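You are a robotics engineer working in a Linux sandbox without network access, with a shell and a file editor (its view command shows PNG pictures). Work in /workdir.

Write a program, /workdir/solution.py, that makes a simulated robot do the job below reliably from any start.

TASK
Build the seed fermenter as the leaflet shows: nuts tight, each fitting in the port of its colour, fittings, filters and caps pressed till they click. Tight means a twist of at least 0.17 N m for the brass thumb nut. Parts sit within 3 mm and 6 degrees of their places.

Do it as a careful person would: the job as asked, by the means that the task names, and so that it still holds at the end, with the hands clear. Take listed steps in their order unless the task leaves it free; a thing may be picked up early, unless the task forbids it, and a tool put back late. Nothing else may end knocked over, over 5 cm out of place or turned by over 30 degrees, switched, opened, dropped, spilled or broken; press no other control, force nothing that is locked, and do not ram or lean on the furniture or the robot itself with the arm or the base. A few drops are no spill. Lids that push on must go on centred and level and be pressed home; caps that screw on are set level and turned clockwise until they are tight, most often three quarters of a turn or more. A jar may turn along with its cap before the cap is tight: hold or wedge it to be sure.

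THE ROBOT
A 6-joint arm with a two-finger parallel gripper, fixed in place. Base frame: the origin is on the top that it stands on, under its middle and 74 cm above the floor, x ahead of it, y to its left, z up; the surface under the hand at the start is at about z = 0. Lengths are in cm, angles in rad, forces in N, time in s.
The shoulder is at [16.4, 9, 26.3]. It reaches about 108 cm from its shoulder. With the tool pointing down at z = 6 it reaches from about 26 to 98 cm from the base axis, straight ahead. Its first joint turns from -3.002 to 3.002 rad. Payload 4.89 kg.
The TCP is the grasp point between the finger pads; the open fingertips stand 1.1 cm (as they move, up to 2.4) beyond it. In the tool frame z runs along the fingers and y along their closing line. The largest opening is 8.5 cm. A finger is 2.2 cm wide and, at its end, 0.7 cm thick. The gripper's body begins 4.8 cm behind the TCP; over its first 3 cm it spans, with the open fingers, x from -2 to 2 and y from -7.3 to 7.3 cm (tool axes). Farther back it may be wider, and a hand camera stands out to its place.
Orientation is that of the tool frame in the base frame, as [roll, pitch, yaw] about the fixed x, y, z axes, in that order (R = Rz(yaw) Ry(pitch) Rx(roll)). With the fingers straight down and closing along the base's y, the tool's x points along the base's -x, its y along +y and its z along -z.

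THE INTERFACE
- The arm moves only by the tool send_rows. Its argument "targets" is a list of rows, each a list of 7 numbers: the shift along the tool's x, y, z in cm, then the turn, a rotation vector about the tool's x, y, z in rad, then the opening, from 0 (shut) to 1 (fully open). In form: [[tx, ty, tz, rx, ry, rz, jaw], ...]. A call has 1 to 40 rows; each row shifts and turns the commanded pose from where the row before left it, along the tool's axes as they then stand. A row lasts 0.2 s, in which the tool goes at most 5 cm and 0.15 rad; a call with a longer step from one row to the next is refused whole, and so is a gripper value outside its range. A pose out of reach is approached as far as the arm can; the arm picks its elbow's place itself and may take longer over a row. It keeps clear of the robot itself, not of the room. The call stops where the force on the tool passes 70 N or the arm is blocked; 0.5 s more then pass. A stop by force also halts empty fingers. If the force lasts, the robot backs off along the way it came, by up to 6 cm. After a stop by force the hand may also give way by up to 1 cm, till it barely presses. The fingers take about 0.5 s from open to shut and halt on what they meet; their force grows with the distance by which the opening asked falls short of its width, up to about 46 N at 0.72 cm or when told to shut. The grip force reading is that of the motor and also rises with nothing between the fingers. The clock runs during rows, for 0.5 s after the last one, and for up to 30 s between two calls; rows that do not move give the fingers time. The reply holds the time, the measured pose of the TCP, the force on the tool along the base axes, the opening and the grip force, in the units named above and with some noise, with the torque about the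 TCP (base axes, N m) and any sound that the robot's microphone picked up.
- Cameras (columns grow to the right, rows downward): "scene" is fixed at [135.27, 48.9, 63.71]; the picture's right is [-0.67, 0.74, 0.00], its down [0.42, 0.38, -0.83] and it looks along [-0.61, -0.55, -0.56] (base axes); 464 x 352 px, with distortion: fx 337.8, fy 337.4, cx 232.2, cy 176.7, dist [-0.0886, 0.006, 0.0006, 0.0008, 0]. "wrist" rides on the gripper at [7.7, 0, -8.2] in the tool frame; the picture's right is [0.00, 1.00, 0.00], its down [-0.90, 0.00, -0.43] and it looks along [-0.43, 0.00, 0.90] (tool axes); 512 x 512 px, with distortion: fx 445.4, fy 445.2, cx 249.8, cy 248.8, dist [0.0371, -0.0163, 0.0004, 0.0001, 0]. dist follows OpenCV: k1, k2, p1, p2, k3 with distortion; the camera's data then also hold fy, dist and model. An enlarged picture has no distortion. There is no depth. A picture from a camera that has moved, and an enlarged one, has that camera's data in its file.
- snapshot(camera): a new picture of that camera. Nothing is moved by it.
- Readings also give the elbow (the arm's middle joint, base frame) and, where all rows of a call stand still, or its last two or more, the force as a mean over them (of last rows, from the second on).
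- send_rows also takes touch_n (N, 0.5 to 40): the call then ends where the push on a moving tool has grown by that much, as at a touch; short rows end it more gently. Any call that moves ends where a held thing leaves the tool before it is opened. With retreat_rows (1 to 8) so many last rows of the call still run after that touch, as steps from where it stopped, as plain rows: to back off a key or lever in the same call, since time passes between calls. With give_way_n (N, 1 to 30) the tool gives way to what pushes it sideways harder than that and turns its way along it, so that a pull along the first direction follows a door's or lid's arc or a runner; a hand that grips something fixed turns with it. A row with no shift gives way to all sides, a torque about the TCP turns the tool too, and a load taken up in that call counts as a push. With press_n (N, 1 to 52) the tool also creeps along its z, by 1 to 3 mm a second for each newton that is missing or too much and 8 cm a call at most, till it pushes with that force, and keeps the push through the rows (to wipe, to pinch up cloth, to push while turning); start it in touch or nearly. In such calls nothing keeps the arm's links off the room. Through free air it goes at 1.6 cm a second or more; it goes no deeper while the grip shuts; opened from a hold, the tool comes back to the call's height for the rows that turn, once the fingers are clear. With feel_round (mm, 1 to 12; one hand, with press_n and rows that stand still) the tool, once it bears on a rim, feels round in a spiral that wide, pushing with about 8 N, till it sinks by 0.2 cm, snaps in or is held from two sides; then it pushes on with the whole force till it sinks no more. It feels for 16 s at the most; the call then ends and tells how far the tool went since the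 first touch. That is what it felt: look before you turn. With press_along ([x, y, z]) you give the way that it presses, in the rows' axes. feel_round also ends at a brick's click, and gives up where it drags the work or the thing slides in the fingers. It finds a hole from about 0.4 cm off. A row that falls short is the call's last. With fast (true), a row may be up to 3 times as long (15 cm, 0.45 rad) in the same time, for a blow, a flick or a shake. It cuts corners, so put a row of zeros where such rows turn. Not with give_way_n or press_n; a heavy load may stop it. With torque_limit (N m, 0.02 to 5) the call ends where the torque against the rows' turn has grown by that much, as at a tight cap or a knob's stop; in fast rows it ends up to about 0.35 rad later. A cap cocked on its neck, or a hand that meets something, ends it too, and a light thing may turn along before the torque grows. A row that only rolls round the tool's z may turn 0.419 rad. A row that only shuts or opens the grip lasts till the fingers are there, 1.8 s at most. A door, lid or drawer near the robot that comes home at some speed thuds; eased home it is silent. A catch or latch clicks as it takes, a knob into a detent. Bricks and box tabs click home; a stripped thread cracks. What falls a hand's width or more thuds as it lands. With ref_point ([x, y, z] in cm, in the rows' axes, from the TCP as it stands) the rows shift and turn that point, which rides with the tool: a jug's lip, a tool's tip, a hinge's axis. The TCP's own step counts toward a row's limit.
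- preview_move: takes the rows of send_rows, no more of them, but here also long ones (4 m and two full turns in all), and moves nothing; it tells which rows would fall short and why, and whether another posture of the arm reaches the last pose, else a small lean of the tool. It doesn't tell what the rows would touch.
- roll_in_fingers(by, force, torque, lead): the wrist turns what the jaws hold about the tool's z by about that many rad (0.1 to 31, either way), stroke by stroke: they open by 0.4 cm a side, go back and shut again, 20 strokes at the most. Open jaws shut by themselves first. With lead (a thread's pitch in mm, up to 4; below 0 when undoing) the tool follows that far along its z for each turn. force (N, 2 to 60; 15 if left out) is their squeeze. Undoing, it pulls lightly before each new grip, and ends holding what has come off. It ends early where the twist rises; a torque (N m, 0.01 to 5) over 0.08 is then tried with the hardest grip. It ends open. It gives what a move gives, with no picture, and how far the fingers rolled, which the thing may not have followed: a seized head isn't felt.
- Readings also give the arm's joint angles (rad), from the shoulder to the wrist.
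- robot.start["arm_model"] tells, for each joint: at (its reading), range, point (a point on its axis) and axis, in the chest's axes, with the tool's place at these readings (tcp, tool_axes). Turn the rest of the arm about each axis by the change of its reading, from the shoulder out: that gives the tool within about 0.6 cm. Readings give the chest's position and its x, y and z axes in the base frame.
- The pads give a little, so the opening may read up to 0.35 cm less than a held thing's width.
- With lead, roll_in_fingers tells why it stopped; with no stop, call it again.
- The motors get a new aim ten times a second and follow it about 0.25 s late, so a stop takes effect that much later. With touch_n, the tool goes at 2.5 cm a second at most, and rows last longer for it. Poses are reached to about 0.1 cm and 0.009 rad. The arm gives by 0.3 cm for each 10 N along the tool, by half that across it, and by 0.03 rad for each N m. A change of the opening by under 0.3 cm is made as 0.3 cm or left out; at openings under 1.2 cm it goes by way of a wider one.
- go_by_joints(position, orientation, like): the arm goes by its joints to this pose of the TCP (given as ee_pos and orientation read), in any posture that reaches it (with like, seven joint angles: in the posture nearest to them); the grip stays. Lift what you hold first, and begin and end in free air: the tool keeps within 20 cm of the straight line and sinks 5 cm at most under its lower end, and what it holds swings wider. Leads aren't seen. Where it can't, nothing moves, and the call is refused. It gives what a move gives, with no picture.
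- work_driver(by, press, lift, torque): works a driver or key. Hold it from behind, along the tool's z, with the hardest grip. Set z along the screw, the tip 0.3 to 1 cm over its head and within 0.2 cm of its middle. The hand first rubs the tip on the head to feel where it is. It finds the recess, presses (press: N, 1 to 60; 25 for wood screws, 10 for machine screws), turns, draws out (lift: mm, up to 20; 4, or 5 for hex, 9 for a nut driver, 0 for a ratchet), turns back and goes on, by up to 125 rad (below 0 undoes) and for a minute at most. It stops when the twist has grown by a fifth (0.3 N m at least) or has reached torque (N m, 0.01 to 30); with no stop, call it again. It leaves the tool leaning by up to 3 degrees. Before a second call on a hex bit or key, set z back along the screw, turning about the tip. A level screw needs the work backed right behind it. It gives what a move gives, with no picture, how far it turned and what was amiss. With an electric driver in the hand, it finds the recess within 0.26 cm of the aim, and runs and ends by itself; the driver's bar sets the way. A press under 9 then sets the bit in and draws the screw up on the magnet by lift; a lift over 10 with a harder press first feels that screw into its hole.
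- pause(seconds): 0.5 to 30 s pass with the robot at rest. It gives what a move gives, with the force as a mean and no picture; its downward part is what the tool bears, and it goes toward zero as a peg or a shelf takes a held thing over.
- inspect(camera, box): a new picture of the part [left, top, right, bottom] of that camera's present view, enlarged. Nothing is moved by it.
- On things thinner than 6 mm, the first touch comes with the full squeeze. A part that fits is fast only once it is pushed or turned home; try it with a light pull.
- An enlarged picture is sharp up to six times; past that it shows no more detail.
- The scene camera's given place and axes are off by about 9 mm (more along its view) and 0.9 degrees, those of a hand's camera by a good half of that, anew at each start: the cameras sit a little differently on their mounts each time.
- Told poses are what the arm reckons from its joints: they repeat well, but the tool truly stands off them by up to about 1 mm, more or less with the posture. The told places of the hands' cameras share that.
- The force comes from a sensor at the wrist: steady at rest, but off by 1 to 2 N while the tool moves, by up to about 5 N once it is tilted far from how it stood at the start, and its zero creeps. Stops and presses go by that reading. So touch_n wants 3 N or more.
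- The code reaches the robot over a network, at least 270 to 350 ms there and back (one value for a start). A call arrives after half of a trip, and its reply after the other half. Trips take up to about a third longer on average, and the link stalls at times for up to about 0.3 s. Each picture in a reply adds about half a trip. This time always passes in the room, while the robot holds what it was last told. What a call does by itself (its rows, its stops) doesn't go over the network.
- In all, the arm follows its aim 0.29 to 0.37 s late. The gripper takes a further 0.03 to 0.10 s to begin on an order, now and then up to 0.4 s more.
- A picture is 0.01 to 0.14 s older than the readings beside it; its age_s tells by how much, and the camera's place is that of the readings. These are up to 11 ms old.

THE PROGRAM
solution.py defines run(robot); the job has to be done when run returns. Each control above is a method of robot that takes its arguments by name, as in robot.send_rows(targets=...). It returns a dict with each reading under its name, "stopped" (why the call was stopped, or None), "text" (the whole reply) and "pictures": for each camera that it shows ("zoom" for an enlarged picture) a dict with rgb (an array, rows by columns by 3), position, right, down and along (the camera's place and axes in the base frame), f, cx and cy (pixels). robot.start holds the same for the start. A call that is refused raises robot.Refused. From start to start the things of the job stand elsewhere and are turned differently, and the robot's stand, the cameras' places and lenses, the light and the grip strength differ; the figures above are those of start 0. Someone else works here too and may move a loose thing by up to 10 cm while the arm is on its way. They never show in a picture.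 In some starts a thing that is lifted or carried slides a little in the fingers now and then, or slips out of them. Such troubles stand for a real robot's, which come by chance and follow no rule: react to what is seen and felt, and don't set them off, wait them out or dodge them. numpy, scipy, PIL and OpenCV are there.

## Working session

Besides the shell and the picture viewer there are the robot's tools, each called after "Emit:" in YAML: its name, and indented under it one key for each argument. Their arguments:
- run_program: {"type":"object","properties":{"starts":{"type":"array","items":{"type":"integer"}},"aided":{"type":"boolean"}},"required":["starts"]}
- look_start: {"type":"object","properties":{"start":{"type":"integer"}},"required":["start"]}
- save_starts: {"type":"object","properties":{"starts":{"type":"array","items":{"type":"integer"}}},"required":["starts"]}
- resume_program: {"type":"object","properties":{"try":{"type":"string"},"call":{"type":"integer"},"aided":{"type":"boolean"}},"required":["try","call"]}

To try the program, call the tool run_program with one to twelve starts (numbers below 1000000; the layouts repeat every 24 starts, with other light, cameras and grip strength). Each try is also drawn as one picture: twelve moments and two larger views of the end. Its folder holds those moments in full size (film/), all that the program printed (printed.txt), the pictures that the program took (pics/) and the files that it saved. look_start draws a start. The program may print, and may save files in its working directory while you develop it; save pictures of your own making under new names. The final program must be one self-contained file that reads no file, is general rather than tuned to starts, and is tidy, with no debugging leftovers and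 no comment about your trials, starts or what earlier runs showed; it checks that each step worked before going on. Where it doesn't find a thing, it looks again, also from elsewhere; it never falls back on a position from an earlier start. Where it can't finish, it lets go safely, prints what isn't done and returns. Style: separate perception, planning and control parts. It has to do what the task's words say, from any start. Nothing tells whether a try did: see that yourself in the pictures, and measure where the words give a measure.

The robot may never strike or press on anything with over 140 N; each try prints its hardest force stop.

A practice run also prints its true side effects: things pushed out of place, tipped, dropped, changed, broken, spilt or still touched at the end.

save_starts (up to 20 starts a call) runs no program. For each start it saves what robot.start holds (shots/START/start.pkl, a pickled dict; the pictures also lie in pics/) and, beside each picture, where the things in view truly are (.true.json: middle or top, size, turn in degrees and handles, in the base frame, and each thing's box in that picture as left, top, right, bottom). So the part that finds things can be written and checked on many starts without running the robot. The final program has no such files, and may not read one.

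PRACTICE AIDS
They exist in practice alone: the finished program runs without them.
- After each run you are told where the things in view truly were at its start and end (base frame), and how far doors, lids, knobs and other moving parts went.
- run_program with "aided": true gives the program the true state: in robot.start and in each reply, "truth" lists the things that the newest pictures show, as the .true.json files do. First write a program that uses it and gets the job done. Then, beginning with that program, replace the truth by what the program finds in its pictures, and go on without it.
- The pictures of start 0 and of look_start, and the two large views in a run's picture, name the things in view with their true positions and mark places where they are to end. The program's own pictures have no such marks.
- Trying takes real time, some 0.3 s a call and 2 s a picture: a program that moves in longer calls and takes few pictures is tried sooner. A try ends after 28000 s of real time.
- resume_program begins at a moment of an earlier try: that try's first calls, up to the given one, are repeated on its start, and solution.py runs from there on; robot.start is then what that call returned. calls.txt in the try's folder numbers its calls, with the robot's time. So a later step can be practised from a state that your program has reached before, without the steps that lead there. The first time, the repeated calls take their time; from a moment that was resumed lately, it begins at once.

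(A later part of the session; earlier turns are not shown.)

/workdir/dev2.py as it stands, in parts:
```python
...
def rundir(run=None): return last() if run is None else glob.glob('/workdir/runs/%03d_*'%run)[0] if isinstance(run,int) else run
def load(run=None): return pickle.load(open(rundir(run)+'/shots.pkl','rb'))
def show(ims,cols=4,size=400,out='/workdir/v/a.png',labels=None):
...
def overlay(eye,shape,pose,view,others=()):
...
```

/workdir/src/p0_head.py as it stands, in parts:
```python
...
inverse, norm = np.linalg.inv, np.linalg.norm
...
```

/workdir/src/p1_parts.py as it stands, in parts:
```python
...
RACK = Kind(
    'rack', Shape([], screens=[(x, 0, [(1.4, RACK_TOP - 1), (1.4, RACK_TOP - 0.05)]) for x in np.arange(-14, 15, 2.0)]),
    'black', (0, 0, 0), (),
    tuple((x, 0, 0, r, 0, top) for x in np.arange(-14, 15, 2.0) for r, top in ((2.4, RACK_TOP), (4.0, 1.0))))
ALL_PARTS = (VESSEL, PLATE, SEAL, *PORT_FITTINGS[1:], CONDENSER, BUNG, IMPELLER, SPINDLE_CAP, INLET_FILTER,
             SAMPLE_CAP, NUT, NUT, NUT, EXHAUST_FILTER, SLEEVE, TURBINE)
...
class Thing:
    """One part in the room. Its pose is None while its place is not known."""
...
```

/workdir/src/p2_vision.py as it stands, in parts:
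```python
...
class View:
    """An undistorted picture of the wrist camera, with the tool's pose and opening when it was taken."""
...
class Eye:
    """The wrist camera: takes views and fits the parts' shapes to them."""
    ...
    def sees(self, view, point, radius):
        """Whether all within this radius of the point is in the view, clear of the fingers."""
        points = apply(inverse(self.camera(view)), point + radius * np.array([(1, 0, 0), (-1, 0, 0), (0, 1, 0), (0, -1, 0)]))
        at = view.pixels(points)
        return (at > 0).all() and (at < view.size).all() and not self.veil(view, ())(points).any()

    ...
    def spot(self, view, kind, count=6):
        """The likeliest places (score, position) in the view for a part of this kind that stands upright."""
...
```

Emit:
run_program:
  starts: [0]

```text
start 0: the program ran to its end; ended at 620 s after 175 calls; force stops 0; side effects: none; picture: runs/010_start0/film.png
truly, at the start (base frame, cm): fermenter vessel middle [72.0, -1.3, 7.5], turned 172.0 degrees; steel turbine middle [92.5, 2.4, 1.2], turned 173.0 degrees; white spacer sleeve middle [85.9, 1.9, 1.0], turned -148.0 degrees; teal impeller middle [97.8, 8.9, 1.2], turned 157.0 degrees; red seal ring middle [110.8, -2.2, 0.6], turned -161.0 degrees; beige head plate middle [93.1, -10.7, 1.7], turned -179.0 degrees; purple spindle cap middle [97.9, 0.1, 0.7], turned -149.0 degrees; brass thumb nut middle [63.8, 12.2, 0.9], turned -179.0 degrees; brass thumb nut middle [50.7, -6.5, 0.9], turned -173.0 degrees; brass thumb nut middle [41.4, -2.5, 0.9], turned -144.0 degrees; red acidity probe middle [39.3, -18.7, 7.1], turned 169.0 degrees; blue oxygen probe middle [56.6, -22.0, 7.1], turned 169.0 degrees; yellow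 temperature sensor middle [43.6, -19.5, 7.0], turned 169.0 degrees; green air sparger middle [34.9, -17.9, 7.5], turned 169.0 degrees; orange sample pipe middle [52.2, -21.2, 7.0], turned 169.0 degrees; black blanking bung middle [60.9, -22.8, 9.8], turned 169.0 degrees
truly, at the end (base frame, cm): fermenter vessel middle [72.0, -1.3, 7.5], turned 172.0 degrees; steel turbine middle [92.5, 2.4, 1.2], turned 173.0 degrees; white spacer sleeve middle [85.9, 1.9, 1.0], turned -148.0 degrees; teal impeller middle [97.8, 8.9, 1.2], turned 157.0 degrees; red seal ring middle [110.8, -2.2, 0.6], turned -161.0 degrees; beige head plate middle [93.1, -10.7, 1.7], turned -179.0 degrees; purple spindle cap middle [97.9, 0.1, 0.7], turned -149.0 degrees; brass thumb nut middle [63.8, 12.2, 0.9], turned -179.0 degrees; brass thumb nut middle [50.7, -6.5, 0.9], turned -173.0 degrees; brass thumb nut middle [41.4, -2.5, 0.9], turned -144.0 degrees; red acidity probe middle [39.3, -18.7, 7.1], turned 169.0 degrees; blue oxygen probe middle [56.6, -22.0, 7.1], turned 169.0 degrees; yellow temperature sensor middle [43.6, -19.5, 7.0], turned 169.0 degrees; green air sparger middle [34.9, -17.9, 7.5], turned 169.0 degrees; orange sample pipe middle [52.2, -21.2, 7.0], turned 169.0 degrees; black blanking bung middle [60.9, -22.8, 9.8], turned 169.0 degrees
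shop.survey([thing for thing in self.shop.things if thing.pose is None and thing.kind is not RACK])
    ~~~~~~~~~~~~~~~~^^^^^^^^^^^^^^^^^^^^^^^^^^^^^^^^^^^^^^^^^^^^^^^^^^^^^^^^^^^^^^^^^^^^^^^^^^^^^^^^^^^^^^^^
  File "solution.py", line 1035, in survey
    raise Trouble('not found: ' + ', '.join(thing.kind.name for thing in wanted if thing.pose is None))
<run_path>.Trouble: not found: oxygen probe
```

```bash
cd /workdir && cat $(ls -d runs/* | tail -1)/log.txt | cut -c1-220
```

```text
[1]     send_rows 2 [0. 0. 0.] {} -> z 29.39 F [-0.01, -0.01, -0.01] T [0.01, 0.02, -0.01] o 8.52 g 0.0  ["joints allow a turn about the tool's z of: [3.84, -2.094]"]
[2]     send_rows 40 [-12.628  11.717  -2.557] {} -> z 33.23 F [0.4, 0.1, 0.8] T [-0.01, 0.08, -0.01] o 8.52 g 0.1  ["joints allow a turn about the tool's z of: [2.443, -3.665]"]
[3]     send_rows 40 [13.934 13.032  1.635] {} -> z 35.11 F [0.4, -0.4, 1.2] T [0.05, 0.14, -0.01] o 8.52 g 0.1  ["joints allow a turn about the tool's z of: [0.873, -5.061]"]
[4]     send_rows 25 [11.034 -7.02   2.629] {} -> z 35.40 F [0.1, -0.3, 1.8] T [0.02, 0.16, -0.02] o 8.52 g 0.2  ["joints allow a turn about the tool's z of: [0.0, -5.934]"]
[6]   identify vessel [94.387  8.557  0.   ] -> [ 96.959   6.549   0.049   0.      0.    142.114] q 0.10
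[7]   identify vessel [94.987 10.957  0.   ] -> [ 93.921   7.875  -0.003   0.      0.    -74.023] q 0.10
[8]   identify vessel [89.087  3.757  0.   ] -> [  91.58     3.528   -0.008    0.       0.    -125.596] q 0.12
[9]   identify head plate [ 92.687 -10.043   0.   ] -> [  92.726  -10.003    0.419    0.       0.    -178.97 ] q 0.90
[10]     send_rows 40 [ -2.055 -13.014  -0.998] {} -> z 34.59 F [2.1, 0.1, -0.7] T [0.0, 0.32, 0.02] o 8.52 g 0.1  ["joints allow a turn about the tool's z of: [2.618, -3.316]"]
[11]     send_rows 8 [ 3.631 -0.795  0.075] {} -> z 35.53 F [1.6, 0.0, -1.5] T [0.03, 0.27, 0.02] o 8.52 g 0.1  ["joints allow a turn about the tool's z of: [3.142, -2.793]"]
[13]   identify vessel [72.615 -1.412  0.   ] -> [ 72.514  -1.424   0.025   0.      0.    172.46 ] q 0.38
[14]   identify vessel [71.415  1.488  0.   ] -> [ 72.512  -1.414   0.005   0.      0.    172.536] q 0.40
[15]   identify vessel [69.715 -0.012  0.   ] -> [ 72.516  -1.409   0.066   0.      0.    172.521] q 0.44
[16]     send_rows 40 [16.934 -7.147  4.444] {} -> z 37.00 F [1.2, -0.2, -1.2] T [0.05, 0.21, 0.0] o 8.52 g 0.0  ["joints allow a turn about the tool's z of: [3.316, -2.618]"]
[17]     send_rows 17 [ 6.618 -0.803  3.947] {} -> z 35.59 F [1.4, 0.0, -1.3] T [0.01, 0.23, 0.02] o 8.52 g 0.0  ["joints allow a turn about the tool's z of: [3.491, -2.618]"]
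[19]   identify vessel [46.498  2.292  0.   ] -> [46.657  1.964  0.021  0.     0.    30.156] q 0.05
[20]   identify vessel [47.398  5.292  0.   ] -> [46.652  1.97  -0.021  0.     0.    30.102] q 0.05
[21]   identify vessel [44.098  0.092  0.   ] -> [ 41.766  -3.193  -0.007   0.      0.    -42.807] q 0.06
[22]     send_rows 40 [ 9.163 10.365  2.522] {} -> z 35.45 F [0.5, -0.4, -0.2] T [0.03, 0.07, 0.02] o 8.52 g 0.0  ["joints allow a turn about the tool's z of: [1.745, -4.189]"]
[23]     send_rows 2 [ 0.377 -0.017  0.083] {} -> z 35.51 F [0.3, -0.5, 0.3] T [0.03, 0.03, 0.0] o 8.52 g 0.0  ["joints allow a turn about the tool's z of: [1.745, -4.189]"]
[25]   identify vessel [42.401 11.068  0.   ] -> [ 45.057  11.164  -0.012   0.      0.    -83.925] q 0.04
[26]   identify vessel [41.001 11.068  0.   ] -> [44.498 11.273 -0.04   0.     0.    83.991] q 0.03
[27]   identify vessel [39.801 11.068  0.   ] -> [  43.029   11.146    0.008    0.       0.    -148.036] q 0.03
[28]     send_rows 29 [-19.659   2.988  -5.709] {} -> z 35.33 F [1.3, 0.4, 0.1] T [-0.08, 0.19, 0.05] o 8.52 g 0.0  ["joints allow a turn about the tool's z of: [2.094, -3.84]"]
[30]   identify vessel [54.334 -6.544  0.   ] -> [  56.725   -7.201   -0.011    0.       0.    -157.719] q 0.10
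[31]   identify vessel [45.534 -2.544  0.   ] -> [ 47.916  -0.698   0.014   0.      0.    -45.076] q 0.10
[32]   identify vessel [59.234 -3.244  0.   ] -> [ 56.128  -4.108  -0.034   0.      0.    115.186] q 0.10
[33]     send_rows 40 [ 8.307 19.402 -0.104] {} -> z 37.77 F [1.0, -0.1, 0.3] T [-0.05, 0.14, 0.03] o 8.52 g 0.1  ["joints allow a turn about the tool's z of: [1.745, -4.189]"]
[34]     send_rows 33 [13.087 12.55   6.73 ] {} -> z 35.58 F [0.4, -0.3, -0.2] T [0.02, 0.06, 0.02] o 8.52 g 0.1  ["joints allow a turn about the tool's z of: [1.571, -4.363]"]
[36]   identify vessel [72.126 -2.234  0.   ] -> [ 72.157  -2.012   0.44    0.      0.    172.863] q 0.67
[37]     send_rows 40 [-7.851 -7.025  8.142] {} -> z 25.49 F [0.7, 0.1, 1.3] T [-0.05, 0.17, -0.02] o 8.52 g 0.1  ["joints allow a turn about the tool's z of: [4.189, -1.745]"]
[38]     send_rows 31 [ 4.965  0.15  10.444] {} -> z 15.60 F [0.8, -0.1, 2.0] T [0.05, 0.22, -0.02] o 8.52 g 0.1  ["joints allow a turn about the tool's z of: [5.934, 0.0]"]
[40]     send_rows 40 [ 6.428  0.763 -6.19 ] {} -> z 23.26 F [0.5, 0.3, 0.3] T [-0.03, 0.08, -0.02] o 8.52 g 0.0  ["joints allow a turn about the tool's z of: [5.061, -1.047]"]
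[41]     send_rows 11 [ 0.923  0.774 -2.135] {} -> z 25.40 F [1.3, 0.5, -0.6] T [-0.07, 0.2, -0.03] o 8.52 g 0.0  ["joints allow a turn about the tool's z of: [4.712, -1.222]"]
[43]     send_rows 38 [-0.058  4.475  9.508] {} -> z 15.55 F [0.6, 0.6, 0.4] T [-0.1, 0.1, -0.01] o 8.52 g 0.1  ["joints allow a turn about the tool's z of: [3.316, -2.793]"]
[45]     send_rows 30 [  1.359   0.056 -11.619] {} -> z 27.38 F [1.2, 0.5, -0.4] T [-0.06, 0.17, 0.01] o 8.52 g 0.1  ["joints allow a turn about the tool's z of: [3.316, -2.793]"]
[47]     send_rows 29 [-2.726  3.682 11.245] {} -> z 15.73 F [1.1, 0.2, -0.1] T [-0.03, 0.17, 0.01] o 8.52 g 0.1  ["joints allow a turn about the tool's z of: [1.745, -4.189]"]
[49]     send_rows 40 [-1.479  0.876 -8.099] {} -> z 23.53 F [0.9, 0.4, 1.0] T [-0.08, 0.2, -0.03] o 8.52 g 0.1  ["joints allow a turn about the tool's z of: [0.698, -5.411]"]
[50]     send_rows 2 [-0.012  0.009 -0.221] {} -> z 23.73 F [-0.5, 0.4, 1.3] T [-0.11, 0.03, -0.07] o 8.52 g 0.1  ["joints allow a turn about the tool's z of: [0.524, -5.411]"]
[52]     send_rows 38 [ -2.08  -21.104  -6.092] {} -> z 28.83 F [0.6, 0.5, -0.5] T [-0.06, 0.11, 0.0] o 8.52 g 0.0  ["joints allow a turn about the tool's z of: [1.047, -4.887]"]
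[54]     send_rows 40 [ 0.446 -9.36  -3.549] {} -> z 32.35 F [0.7, 0.2, -0.4] T [-0.01, 0.13, -0.01] o 8.52 g 0.0  ["joints allow a turn about the tool's z of: [3.316, -2.793]"]
[56]     send_rows 37 [-1.199 -9.59   3.6  ] {} -> z 28.71 F [1.0, 0.2, 0.1] T [-0.03, 0.16, 0.0] o 8.52 g 0.0  ["joints allow a turn about the tool's z of: [5.411, -0.524]"]
[57]   calibrate [ 0.232 -0.142  0.276  0.478 -0.392  0.48 ] [array([  93.201,   -9.911,    0.12 ,    0.   ,    0.   , -179.491]), array([ 72.088,  -1.48 ,   0.134,   0.   ,   0.   , 172.126])] q 0.82
[58]     send_rows 40 [-6.523 -1.775 -2.269] {} -> z 32.38 F [0.0, -0.5, 1.0] T [0.06, 0.07, 0.0] o 8.52 g 0.0  ["joints allow a turn about the tool's z of: [2.094, -3.84]"]
[59]     send_rows 27 [ 4.656  3.598 -0.792] {} -> z 35.36 F [0.4, 0.0, 1.8] T [-0.02, 0.2, -0.05] o 8.52 g 0.1  ["joints allow a turn about the tool's z of: [0.0, -5.934]"]
[61]   identify seal ring [110.966  -2.38    0.127] -> [110.923  -2.437   0.12    0.      0.      0.   ] q 0.73
[62]   identify acidity probe [109.566  -4.18    9.277] -> [108.737  -4.839   9.281   0.      0.      0.   ] q 0.08
[63]   identify acidity probe [108.766   0.72    9.277] -> [107.618   1.593   9.269   0.      0.      0.   ] q 0.11
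[64]   identify acidity probe [109.866  -0.38    9.277] -> [108.973   0.715   9.266   0.      0.      0.   ] q 0.08
[65]   identify condenser [93.266  1.32   9.277] -> [93.243  1.312  9.221  0.     0.     0.   ] q 0.34
[66]   identify condenser [88.666  0.82   9.277] -> [88.056  0.76   9.273  0.     0.     0.   ] q 0.11
[67]   identify condenser [97.166 -0.48   9.277] -> [97.791 -0.422  9.288  0.     0.     0.   ] q 0.24
[68]   identify impeller [98.166  8.52   0.127] -> [98.145  8.562  0.031  0.     0.    36.393] q 0.86
[69]   identify spindle cap [97.966 -0.08   0.127] -> [97.994 -0.14   0.064  0.     0.     0.   ] q 0.87
[70]   identify thumb nut [116.466  20.02    0.127] -> [116.519  20.503   0.13    0.      0.      0.   ] q 0.04
[71]   identify thumb nut [117.366  20.02    0.127] -> [116.512  20.07    0.124   0.      0.      0.   ] q 0.03
[72]   identify thumb nut [111.766  20.12    0.127] -> [111.438  20.522   0.128   0.      0.      0.   ] q 0.04
[73]   identify thumb nut [116.466  20.02    0.127] -> [116.61   20.065   0.128   0.      0.      0.   ] q 0.04
[74]   identify thumb nut [117.366  20.02    0.127] -> [117.024  20.505   0.128   0.      0.      0.   ] q 0.03
[75]   identify thumb nut [111.766  20.12    0.127] -> [111.198  20.524   0.127   0.      0.      0.   ] q 0.04
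[76]   identify thumb nut [116.466  20.02    0.127] -> [116.934  20.499   0.132   0.      0.      0.   ] q 0.04
[77]   identify thumb nut [117.366  20.02    0.127] -> [117.241  20.064   0.127   0.      0.      0.   ] q 0.04
[78]   identify thumb nut [111.766  20.12    0.127] -> [111.095  20.525   0.127   0.      0.      0.   ] q 0.04
[79]   identify exhaust filter [76.466  2.82   0.127] -> [75.806  1.577  0.129  0.     0.     0.   ] q 0.00
[80]   identify exhaust filter [71.966  5.02   0.127] -> [72.193  4.693  0.126  0.     0.     0.   ] q 0.00
[81]   identify exhaust filter [92.966  2.02   0.127] -> [92.535  2.209  0.094  0.     0.     0.   ] q 0.09
[82]   identify sleeve [85.966  1.72   0.127] -> [85.962  1.689  0.078  0.     0.     0.   ] q 0.97
[83]   identify turbine [92.566  2.22   0.127] -> [92.54   2.226 -0.031  0.     0.    -6.738] q 0.84
[84]     send_rows 40 [ -1.988 -13.116  -1.   ] {} -> z 34.62 F [0.8, 0.4, -0.9] T [-0.04, 0.14, 0.03] o 8.52 g 0.2  ["joints allow a turn about the tool's z of: [2.618, -3.316]"]
[85]     send_rows 8 [ 3.634 -0.783  0.09 ] {} -> z 35.49 F [1.2, 0.3, -1.7] T [-0.02, 0.23, 0.03] o 8.52 g 0.0  ["joints allow a turn about the tool's z of: [3.142, -2.793]"]
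[87]   identify oxygen probe [85.021 -9.782  9.277] -> [85.005 -9.722  9.276  0.     0.     0.   ] q 0.12
[88]   identify temperature sensor [54.121 -4.982  9.277] -> [53.85  -5.14   9.302  0.     0.     0.   ] q 0.18
[89]   identify temperature sensor [64.321  9.118  9.277] -> [64.257  9.414  9.229  0.     0.     0.   ] q 0.11
[90]   identify air sparger [83.121 -7.282  9.277] -> [83.12  -7.213  9.311  0.     0.     0.   ] q 0.12
[91]   identify air sparger [59.321  5.118  9.277] -> [59.183  5.358  9.41   0.     0.     0.   ] q 0.06
[92]   identify sample pipe [87.621 -5.182  9.277] -> [87.588 -5.124  9.304  0.     0.     0.   ] q 0.14
[93]   identify sample pipe [56.721  8.818  9.277] -> [56.823  8.877  9.276  0.     0.     0.   ] q 0.09
[94]   identify condenser [79.921  1.218  9.277] -> [80.018  1.184  9.287  0.     0.     0.   ] q 0.07
[95]   identify condenser [54.121  2.418  9.277] -> [53.458  2.523  9.161  0.     0.     0.   ] q 0.28
[96]   identify condenser [59.421  5.018  9.277] -> [59.159  5.453  9.165  0.     0.     0.   ] q 0.26
[97]   identify blanking bung [85.321 -5.282  9.277] -> [85.434 -5.249  9.292  0.     0.     0.   ] q 0.17
[98]   identify blanking bung [ 63.521 -15.282   9.277] -> [ 63.262 -16.314   9.279   0.      0.      0.   ] q 0.17
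[99]   identify blanking bung [ 58.121 -17.182   9.277] -> [ 57.84  -17.998   9.284   0.      0.      0.   ] q 0.24
[100]   identify inlet filter [57.121  7.018  0.127] -> [57.048  7.127  0.019  0.     0.     0.   ] q 0.88
[101]   identify sample cap [54.121 12.018  0.127] -> [54.048 12.092  0.007  0.     0.     0.   ] q 0.88
[102]   identify thumb nut [50.821 -6.582  0.127] -> [50.768 -6.587 -0.076  0.     0.     0.   ] q 0.69
[103]   identify thumb nut [63.921 12.018  0.127] -> [63.946 12.154 -0.055  0.     0.     0.   ] q 0.34
[104]   identify thumb nut [47.921 20.218  0.127] -> [47.093 20.684  0.133  0.     0.     0.   ] q 0.05
[105]   identify thumb nut [49.221 20.218  0.127] -> [49.109 20.677  0.13   0.     0.     0.   ] q 0.04
[106]   identify thumb nut [63.921 12.018  0.127] -> [63.948 12.157 -0.067  0.     0.     0.   ] q 0.28
[107]   identify thumb nut [47.921 20.218  0.127] -> [47.137 20.684  0.132  0.     0.     0.   ] q 0.05
[108]   identify thumb nut [49.221 20.218  0.127] -> [49.241 20.674  0.129  0.     0.     0.   ] q 0.04
[109]   identify exhaust filter [49.521  3.318  0.127] -> [49.506  3.355  0.003  0.     0.     0.   ] q 0.91
[110]     send_rows 40 [16.949 -7.281  4.392] {} -> z 36.97 F [1.7, 0.2, -1.2] T [-0.02, 0.29, 0.04] o 8.52 g 0.1  ["joints allow a turn about the tool's z of: [3.316, -2.618]"]
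[111]     send_rows 17 [ 6.631 -0.83   3.924] {} -> z 35.53 F [1.5, 0.1, -1.9] T [0.01, 0.29, 0.03] o 8.52 g 0.1  ["joints allow a turn about the tool's z of: [3.491, -2.618]"]
[113]   identify acidity probe [ 39.324 -18.918   9.277] -> [ 39.354 -18.907   9.14    0.      0.      0.   ] q 0.58
[114]   identify oxygen probe [ 55.324 -21.118   9.277] -> [ 55.03  -22.078   9.28    0.      0.      0.   ] q 0.00
[115]   identify temperature sensor [ 43.724 -19.718   9.277] -> [ 43.697 -19.741   9.143   0.      0.      0.   ] q 0.62
[116]   identify air sparger [ 47.996 -20.567   9.14 ] -> [ 48.178 -20.796   9.106   0.      0.      0.   ] q 0.00
[117]   identify air sparger [ 35.033 -18.077   9.14 ] -> [ 34.995 -18.109   8.991   0.      0.      0.   ] q 0.56
[118]   identify sample pipe [ 30.704 -17.285   9.14 ] -> [ 31.393 -17.362   9.139   0.      0.      0.   ] q 0.00
[119]   identify sample pipe [ 48.003 -20.529   9.14 ] -> [ 48.457 -21.252   9.032   0.      0.      0.   ] q 0.00
[120]   identify sample pipe [ 26.38  -16.473   9.14 ] -> [ 26.406 -16.471   9.14    0.      0.      0.   ] q 0.00
[121]   identify condenser [ 30.704 -17.285   9.14 ] -> [ 31.717 -17.995   9.14    0.      0.      0.   ] q 0.03
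[122]   identify condenser [ 48.003 -20.529   9.14 ] -> [ 48.082 -20.645   8.978   0.      0.      0.   ] q 0.81
[123]   identify blanking bung [ 52.313 -21.416   9.14 ] -> [ 52.605 -21.623   9.166   0.      0.      0.   ] q 0.00
[124]   identify blanking bung [ 30.714 -17.234   9.14 ] -> [ 31.563 -16.937   9.138   0.      0.      0.   ] q 0.00
[125]   identify blanking bung [ 26.394 -16.398   9.14 ] -> [ 26.379 -16.741   9.141   0.      0.      0.   ] q 0.00
[126]   identify thumb nut [ 44.724 -23.318   0.127] -> [ 44.57  -23.225   0.128   0.      0.      0.   ] q 0.00
[127]   identify thumb nut [41.524 -2.818  0.127] -> [41.512 -2.638 -0.092  0.     0.     0.   ] q 0.49
[128]   identify thumb nut [ 44.724 -23.318   0.127] -> [ 44.513 -23.2     0.128   0.      0.      0.   ] q 0.00
[129]   identify thumb nut [ 44.424 -21.918   0.127] -> [ 44.441 -22.843   0.13    0.      0.      0.   ] q 0.00
[130]     send_rows 40 [ 9.169 10.338  2.433] {} -> z 35.50 F [0.4, -0.4, -0.5] T [0.04, 0.06, 0.01] o 8.52 g 0.1  ["joints allow a turn about the tool's z of: [1.745, -4.189]"]
[131]     send_rows 2 [ 0.377 -0.016  0.081] {} -> z 35.49 F [0.3, -0.3, -0.2] T [0.02, 0.04, 0.0] o 8.52 g 0.0  ["joints allow a turn about the tool's z of: [1.745, -4.189]"]
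[133]   identify sample pipe [51.687 11.825  9.277] -> [51.916 11.899  9.243  0.     0.     0.   ] q 0.07
[134]   identify blanking bung [36.887 -8.075  9.277] -> [36.763 -8.364  9.278  0.     0.     0.   ] q 0.09
[135]   identify blanking bung [36.987 -9.675  9.277] -> [ 36.259 -10.307   9.291   0.      0.      0.   ] q 0.23
[136]   identify blanking bung [38.587 -9.775  9.277] -> [ 37.921 -10.625   9.291   0.      0.      0.   ] q 0.09
[137]   identify thumb nut [63.887 12.025  0.127] -> [64.018 11.98  -0.088  0.     0.     0.   ] q 0.73
[138]     send_rows 29 [-19.621   3.044  -5.744] {} -> z 35.34 F [0.5, 0.4, -0.5] T [-0.07, 0.11, 0.01] o 8.52 g 0.0  ["joints allow a turn about the tool's z of: [2.094, -3.84]"]
[140]   identify oxygen probe [ 52.313 -21.416   9.14 ] -> [ 52.322 -21.441   9.139   0.      0.      0.   ] q 0.00
[141]   identify oxygen probe [ 30.714 -17.234   9.14 ] -> [ 31.591 -17.364   9.139   0.      0.      0.   ] q 0.00
[142]   identify oxygen probe [ 56.633 -22.252   9.14 ] -> [ 56.639 -22.21    9.286   0.      0.      0.   ] q 0.44
[143]   identify sample pipe [ 52.313 -21.416   9.14 ] -> [ 52.325 -21.457   9.11    0.      0.      0.   ] q 0.65
[144]   identify blanking bung [ 30.715 -17.227   9.14 ] -> [ 31.739 -17.681   9.138   0.      0.      0.   ] q 0.00
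[145]   identify blanking bung [ 56.63  -22.265   9.14 ] -> [ 56.819 -22.502   9.22    0.      0.      0.   ] q 0.00
[146]   identify blanking bung [ 60.06  -21.943   9.277] -> [ 60.235 -22.035   9.258   0.      0.      0.   ] q 0.22
[147]     send_rows 40 [ 8.22  19.411 -0.067] {} -> z 37.76 F [0.4, -0.6, 0.0] T [0.06, 0.06, 0.01] o 8.52 g 0.1  ["joints allow a turn about the tool's z of: [1.745, -4.189]"]
[148]     send_rows 33 [13.024 12.563  6.773] {} -> z 35.50 F [0.7, -0.1, -0.2] T [-0.01, 0.09, 0.02] o 8.52 g 0.0  ["joints allow a turn about the tool's z of: [1.571, -4.363]"]
[150]   identify blanking bung [88.799 -1.89   9.277] -> [88.782 -2.002  9.29   0.     0.     0.   ] q 0.16
[151]     send_rows 31 [-6.212  2.783  4.37 ] {} -> z 31.05 F [0.1, 0.1, 0.6] T [-0.02, 0.06, -0.01] o 8.52 g 0.0  ["joints allow a turn about the tool's z of: [3.142, -2.967]"]
[153]   identify oxygen probe [87.427 -6.572  9.277] -> [87.453 -6.636  9.265  0.     0.     0.   ] q 0.18
[154]   identify blanking bung [87.627 -2.572  9.277] -> [87.521 -2.5    9.567  0.     0.     0.   ] q 0.46
[155]     send_rows 12 [  0.032 -18.012  -0.119] {} -> z 31.13 F [0.2, 0.3, 0.8] T [-0.06, 0.08, -0.02] o 8.52 g 0.0  ["joints allow a turn about the tool's z of: [3.316, -2.618]"]
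[157]   identify oxygen probe [ 87.417 -12.029   9.277] -> [ 87.544 -12.022   9.139   0.      0.      0.   ] q 0.26
[158]     send_rows 38 [12.751 -5.971 -4.392] {} -> z 34.79 F [0.3, -0.2, -0.1] T [0.01, 0.07, 0.0] o 8.52 g 0.1  ["joints allow a turn about the tool's z of: [1.745, -4.189]"]
[160]   identify oxygen probe [ 60.169 -11.785   9.14 ] -> [ 60.984 -12.006   9.139   0.      0.      0.   ] q 0.00
[161]   identify oxygen probe [ 64.332 -10.36    9.14 ] -> [63.532 -9.992  9.141  0.     0.     0.   ] q 0.00
[162]   identify oxygen probe [ 56.006 -13.209   9.14 ] -> [ 56.845 -12.772   9.133   0.      0.      0.   ] q 0.00
[163]     send_rows 40 [ -4.992 -16.883  -7.906] {} -> z 41.63 F [0.9, 0.1, 0.8] T [-0.02, 0.18, 0.0] o 8.52 g 0.1  ["joints allow a turn about the tool's z of: [1.222, -4.887]"]
[164]     send_rows 40 [-12.259 -11.197   1.68 ] {} -> z 37.46 F [1.0, 0.0, 1.1] T [-0.01, 0.19, -0.01] o 8.52 g 0.0  ["joints allow a turn about the tool's z of: [0.524, -5.411]"]
[165]     send_rows 9 [-2.752 -1.057  1.421] {} -> z 35.40 F [0.3, 0.3, 0.9] T [-0.05, 0.11, -0.02] o 8.52 g 0.1  ["joints allow a turn about the tool's z of: [0.349, -5.585]"]
[167]   identify oxygen probe [ 47.68  -16.058   9.14 ] -> [ 48.334 -16.62    9.168   0.      0.      0.   ] q 0.00
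[168]   identify oxygen probe [ 43.517 -17.482   9.14 ] -> [ 43.408 -18.396   9.124   0.      0.      0.   ] q 0.00
[169]     send_rows 40 [ 3.172  6.546 -1.638] {} -> z 38.44 F [0.5, -0.4, -0.3] T [0.04, 0.08, 0.0] o 8.52 g 0.0  ["joints allow a turn about the tool's z of: [2.094, -4.014]"]
[170]     send_rows 40 [-7.917  5.107  1.221] {} -> z 37.81 F [0.4, -0.2, 0.5] T [0.05, 0.09, -0.01] o 8.52 g 0.1  ["joints allow a turn about the tool's z of: [3.665, -2.269]"]
[171]     send_rows 26 [-6.196 -3.832  1.936] {} -> z 35.34 F [0.4, -1.0, 0.1] T [0.16, 0.07, -0.02] o 8.52 g 0.1  ["joints allow a turn about the tool's z of: [4.712, -1.396]"]
[173]   identify oxygen probe [ 60.169 -11.785   9.14 ] -> [ 60.206 -11.505   9.14    0.      0.      0.   ] q 0.00
[174]   identify oxygen probe [ 64.332 -10.36    9.14 ] -> [65.024 -9.847  9.141  0.     0.     0.   ] q 0.00
[175]   identify oxygen probe [ 56.006 -13.209   9.14 ] -> [ 56.723 -12.823   9.141   0.      0.      0.   ] q 0.00
[175] !! TROUBLE not found: oxygen probe
[175] Traceback (most recent call last):
  File "solution.py", line 1362, in run
    else: _run(robot)
          ~~~~^^^^^^^
  File "solution.py", line 1275, in run
    Builder(robot).build()
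    ~~~~~~~~~~~~~~~~~~~~^^
  File "solution.py", line 1268, in build
    self.prepare()
    ~~~~~~~~~~~~^^
  File "solution.py", line 1264, in prepare
    self.shop.survey([thing for thing in self.shop.things if thing.pose is None and thing.kind is not RACK])
    ~~~~~~~~~~~~~~~~^^^^^^^^^^^^^^^^^^^^^^^^^^^^^^^^^^^^^^^^^^^^^^^^^^^^^^^^^^^^^^^^^^^^^^^^^^^^^^^^^^^^^^^^
  File "solution.py", line 1035, in survey
    raise Trouble('not found: ' + ', '.join(thing.kind.name for thing in wanted if thing.pose is None))
<run_path>.Trouble: not found: oxygen probe

[175] END real 556s
```

```bash
cd /workdir && ls -l --time-style=full-iso runs/010*/pics | awk '{print substr($7,1,10),$9}' | grep png | sed -n '1,16p'; sed -n '1,16p' runs/010*/calls.txt | tr '\n' ';'; nproc; cat >> dev2.py <<'E'
def _all(path):
    out=[]
    with open(path,'rb') as f:
        while True:
            try: out.append(pickle.load(f))
            except EOFError: return out
def views(run=None):
    V={}
    for d in _all(rundir(run)+'/views.pkl'):
        v=View.__new__(View); vars(v).update(d); v.tensors={}; V[v.n]=v
    return V
def fits(run=None): return _all(rundir(run)+'/fits.pkl')
KIND={k.name:k for k in (*ALL_PARTS,RACK)}
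def eye_for(v):
    e=Eye.__new__(Eye); e.mount=v.mount; e.bench=v.bench; e.bench_colour=v.bench_colour; return e
def show_fits(run,ns,cols=4,size=480):
    V=views(run); ims=[];L=[]
    for n in ns:
        F=[f for f in fits(run) if n in f['views'] and f['name'] in KIND]; v=V[n]
        if not F: ims.append(v.rgb); L.append(str(n)); continue
        f=F[-1] if len(F)<4 else max(F,key=lambda f:f['q']); e=eye_for(v); e.mount=f['mount']
        ims.append(overlay(e,f.get('shape') or KIND[f['name']].shape,f['pose'],v,[Thing(KIND[k],p) for k,p in f['others']])); L.append('%d %s %.2f'%(n,f['name'],f['q']))
    show(ims,cols,size,labels=L)
E
python3 -c "
from dev2 import *
show_fits(10,[13,36,113,142,103,106,137,127])"
```

```text
00:00:00.0 000_scene.png
00:00:00.0 000_wrist.png
00:00:00.0 008_zoom.png
00:00:00.0 009_zoom.png
00:00:00.0 010_zoom.png
00:00:00.0 012_zoom.png
00:00:00.0 014_zoom.png
00:00:00.0 019_zoom.png
00:00:00.0 020_zoom.png
00:00:00.0 021_zoom.png
00:00:00.0 023_zoom.png
00:00:00.0 028_zoom.png
00:00:00.0 029_zoom.png
00:00:00.0 030_zoom.png
00:00:00.0 032_zoom.png
00:00:00.0 037_zoom.png
1 1.3 s send_rows;2 10.4 s send_rows;3 19.4 s send_rows;4 25.3 s send_rows;5 25.7 s inspect;6 26.4 s inspect;7 41.6 s inspect;8 57.0 s inspect;9 73.9 s inspect;10 87.8 s send_rows;11 90.4 s send_rows;12 90.7 s inspect;13 91.4 s inspect;14 108.1 s inspect;15 124.3 s inspect;16 148.1 s send_rows;2
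```

View /workdir/v/a.png

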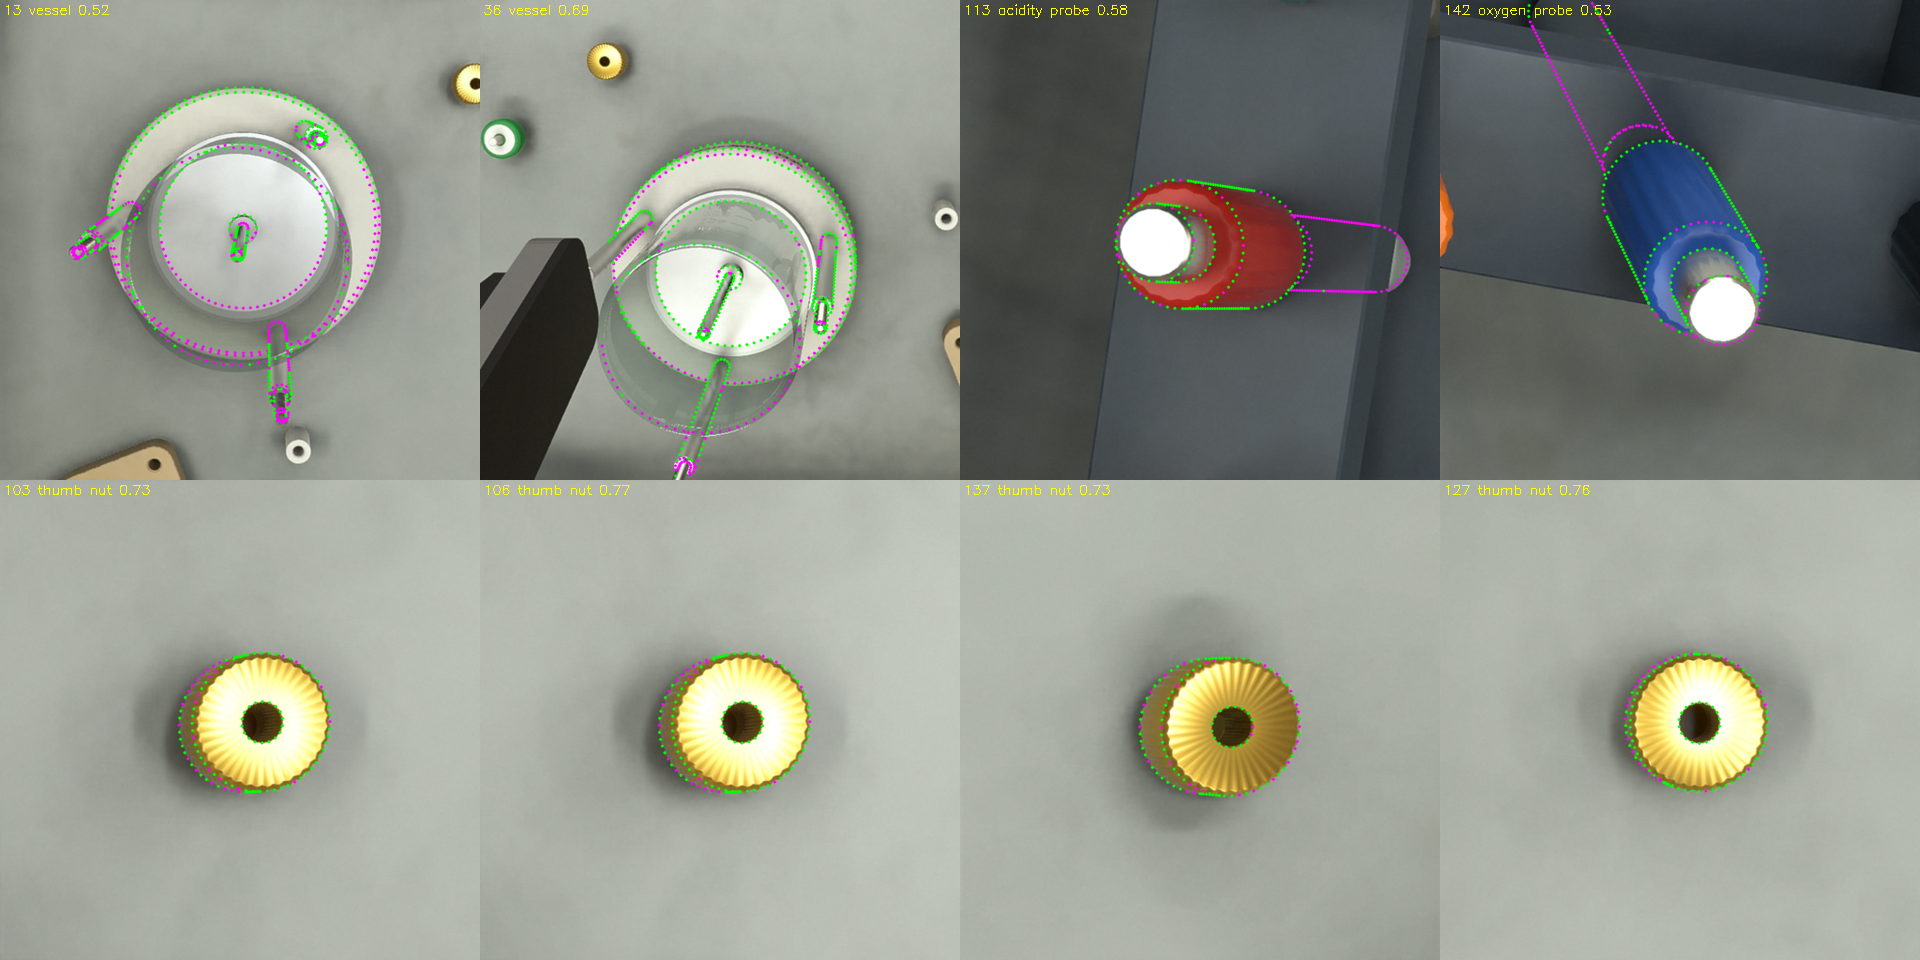

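```bash
cd /workdir && cat > t5.py <<'E'
from dev2 import *
V=views(10); W=[v for v in V.values() if v.focal<460 and v.n>57]
TR={'vessel':[(72.08,-1.48)],'head plate':[(93.2,-9.9)],'seal ring':[(110.9,-2.4)],'acidity probe':[(39.35,-18.9)],'oxygen probe':[(56.64,-22.2)],'temperature sensor':[(43.7,-19.7)],'air sparger':[(35,-18.1)],'sample pipe':[(52.3,-21.45)],'condenser':[(48.05,-20.6)],'blanking bung':[(61,-23)],'impeller':[(98.1,8.6)],'spindle cap':[(98,-.1)],'inlet filter':[(57.05,7.1)],'sample cap':[(54.05,12.05)],'thumb nut':[(50.8,-6.6),(41.5,-2.7),(64,12.1)],'exhaust filter':[(49.5,3.3)],'sleeve':[(86,1.7)],'turbine':[(92.55,2.2)]}
print([v.n for v in W])
for name,T in TR.items():
    k=KIND[name]; tr=[];fa=[]
    for v in W:
        e=eye_for(v); C=[(s,p) for s,p in e.spot(v,k,12) if e.sees(v,p,k.radius)]
        good=[min(norm(p[:2]-t) for t in T)<0.5+0.3*k.radius for s,p in C]
        tr+=[round(s,2) for (s,p),g in zip(C,good) if g][:len(T) if k.radius<4 else 1]; fa+=[round(s,2) for (s,p),g in zip(C,good) if not g][:1]
    print(name,'T',tr,'F',sorted(fa)[::-1][:6])
E
time python3 t5.py
```

```text
[60, 86, 112, 132, 139, 149, 152, 156, 159, 166, 172]
vessel T [0.38, 0.49, 0.42, 0.34] F [0.2, 0.17, 0.16, 0.15, 0.14, 0.13]
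head plate T [0.54, 0.53] F [0.39, 0.38, 0.35, 0.35, 0.33, 0.16]
seal ring T [0.94, 0.94, 0.95] F []
acidity probe T [0.56, 0.56] F [0.97, 0.96, 0.91, 0.87, 0.75, 0.5]
oxygen probe T [0.27] F [0.84, 0.73, 0.71, 0.61, 0.52, 0.46]
temperature sensor T [0.52, 0.58] F [1.0, 0.99, 0.89, 0.78, 0.68, 0.66]
air sparger T [0.77, 0.59] F [0.88, 0.83, 0.8, 0.78, 0.78, 0.78]
sample pipe T [0.59] F [0.95, 0.94, 0.93, 0.93, 0.9, 0.88]
condenser T [0.72, 0.75] F [0.74, 0.64, 0.64, 0.64, 0.62, 0.58]
blanking bung T [0.61] F [0.74, 0.73, 0.69, 0.66, 0.62, 0.61]
impeller T [0.94, 0.91, 0.86, 0.87] F [0.39, 0.38, 0.38, 0.37, 0.07]
spindle cap T [0.96, 0.83, 0.86] F []
inlet filter T [0.63, 0.56, 0.68, 0.59, 0.66, 0.57] F [0.5, 0.35, 0.3, 0.3, 0.28, 0.28]
sample cap T [0.87, 0.94, 0.76, 0.55] F [0.51, 0.5, 0.5, 0.2, 0.18, 0.17]
thumb nut T [0.93, 0.36, 0.64, 0.37, 0.93, 0.74, 0.63, 0.61, 0.52, 0.75, 0.96, 0.82, 0.72, 0.84, 0.82, 0.41] F [0.86, 0.77, 0.7, 0.47, 0.42, 0.42]
exhaust filter T [1.0, 1.0, 0.96, 0.99, 1.02, 1.03] F [0.42, 0.36, 0.34, 0.31, 0.29, 0.29]
sleeve T [1.06, 1.06, 1.05, 1.06, 1.06, 1.04] F [0.81, 0.75, 0.7, 0.69, 0.63, 0.63]
turbine T [0.74, 0.65, 0.76, 0.73, 0.78, 0.7] F [0.82, 0.81, 0.81, 0.81, 0.8, 0.8]
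real	0m33.066s
user	0m32.219s
sys	0m1.300s
```

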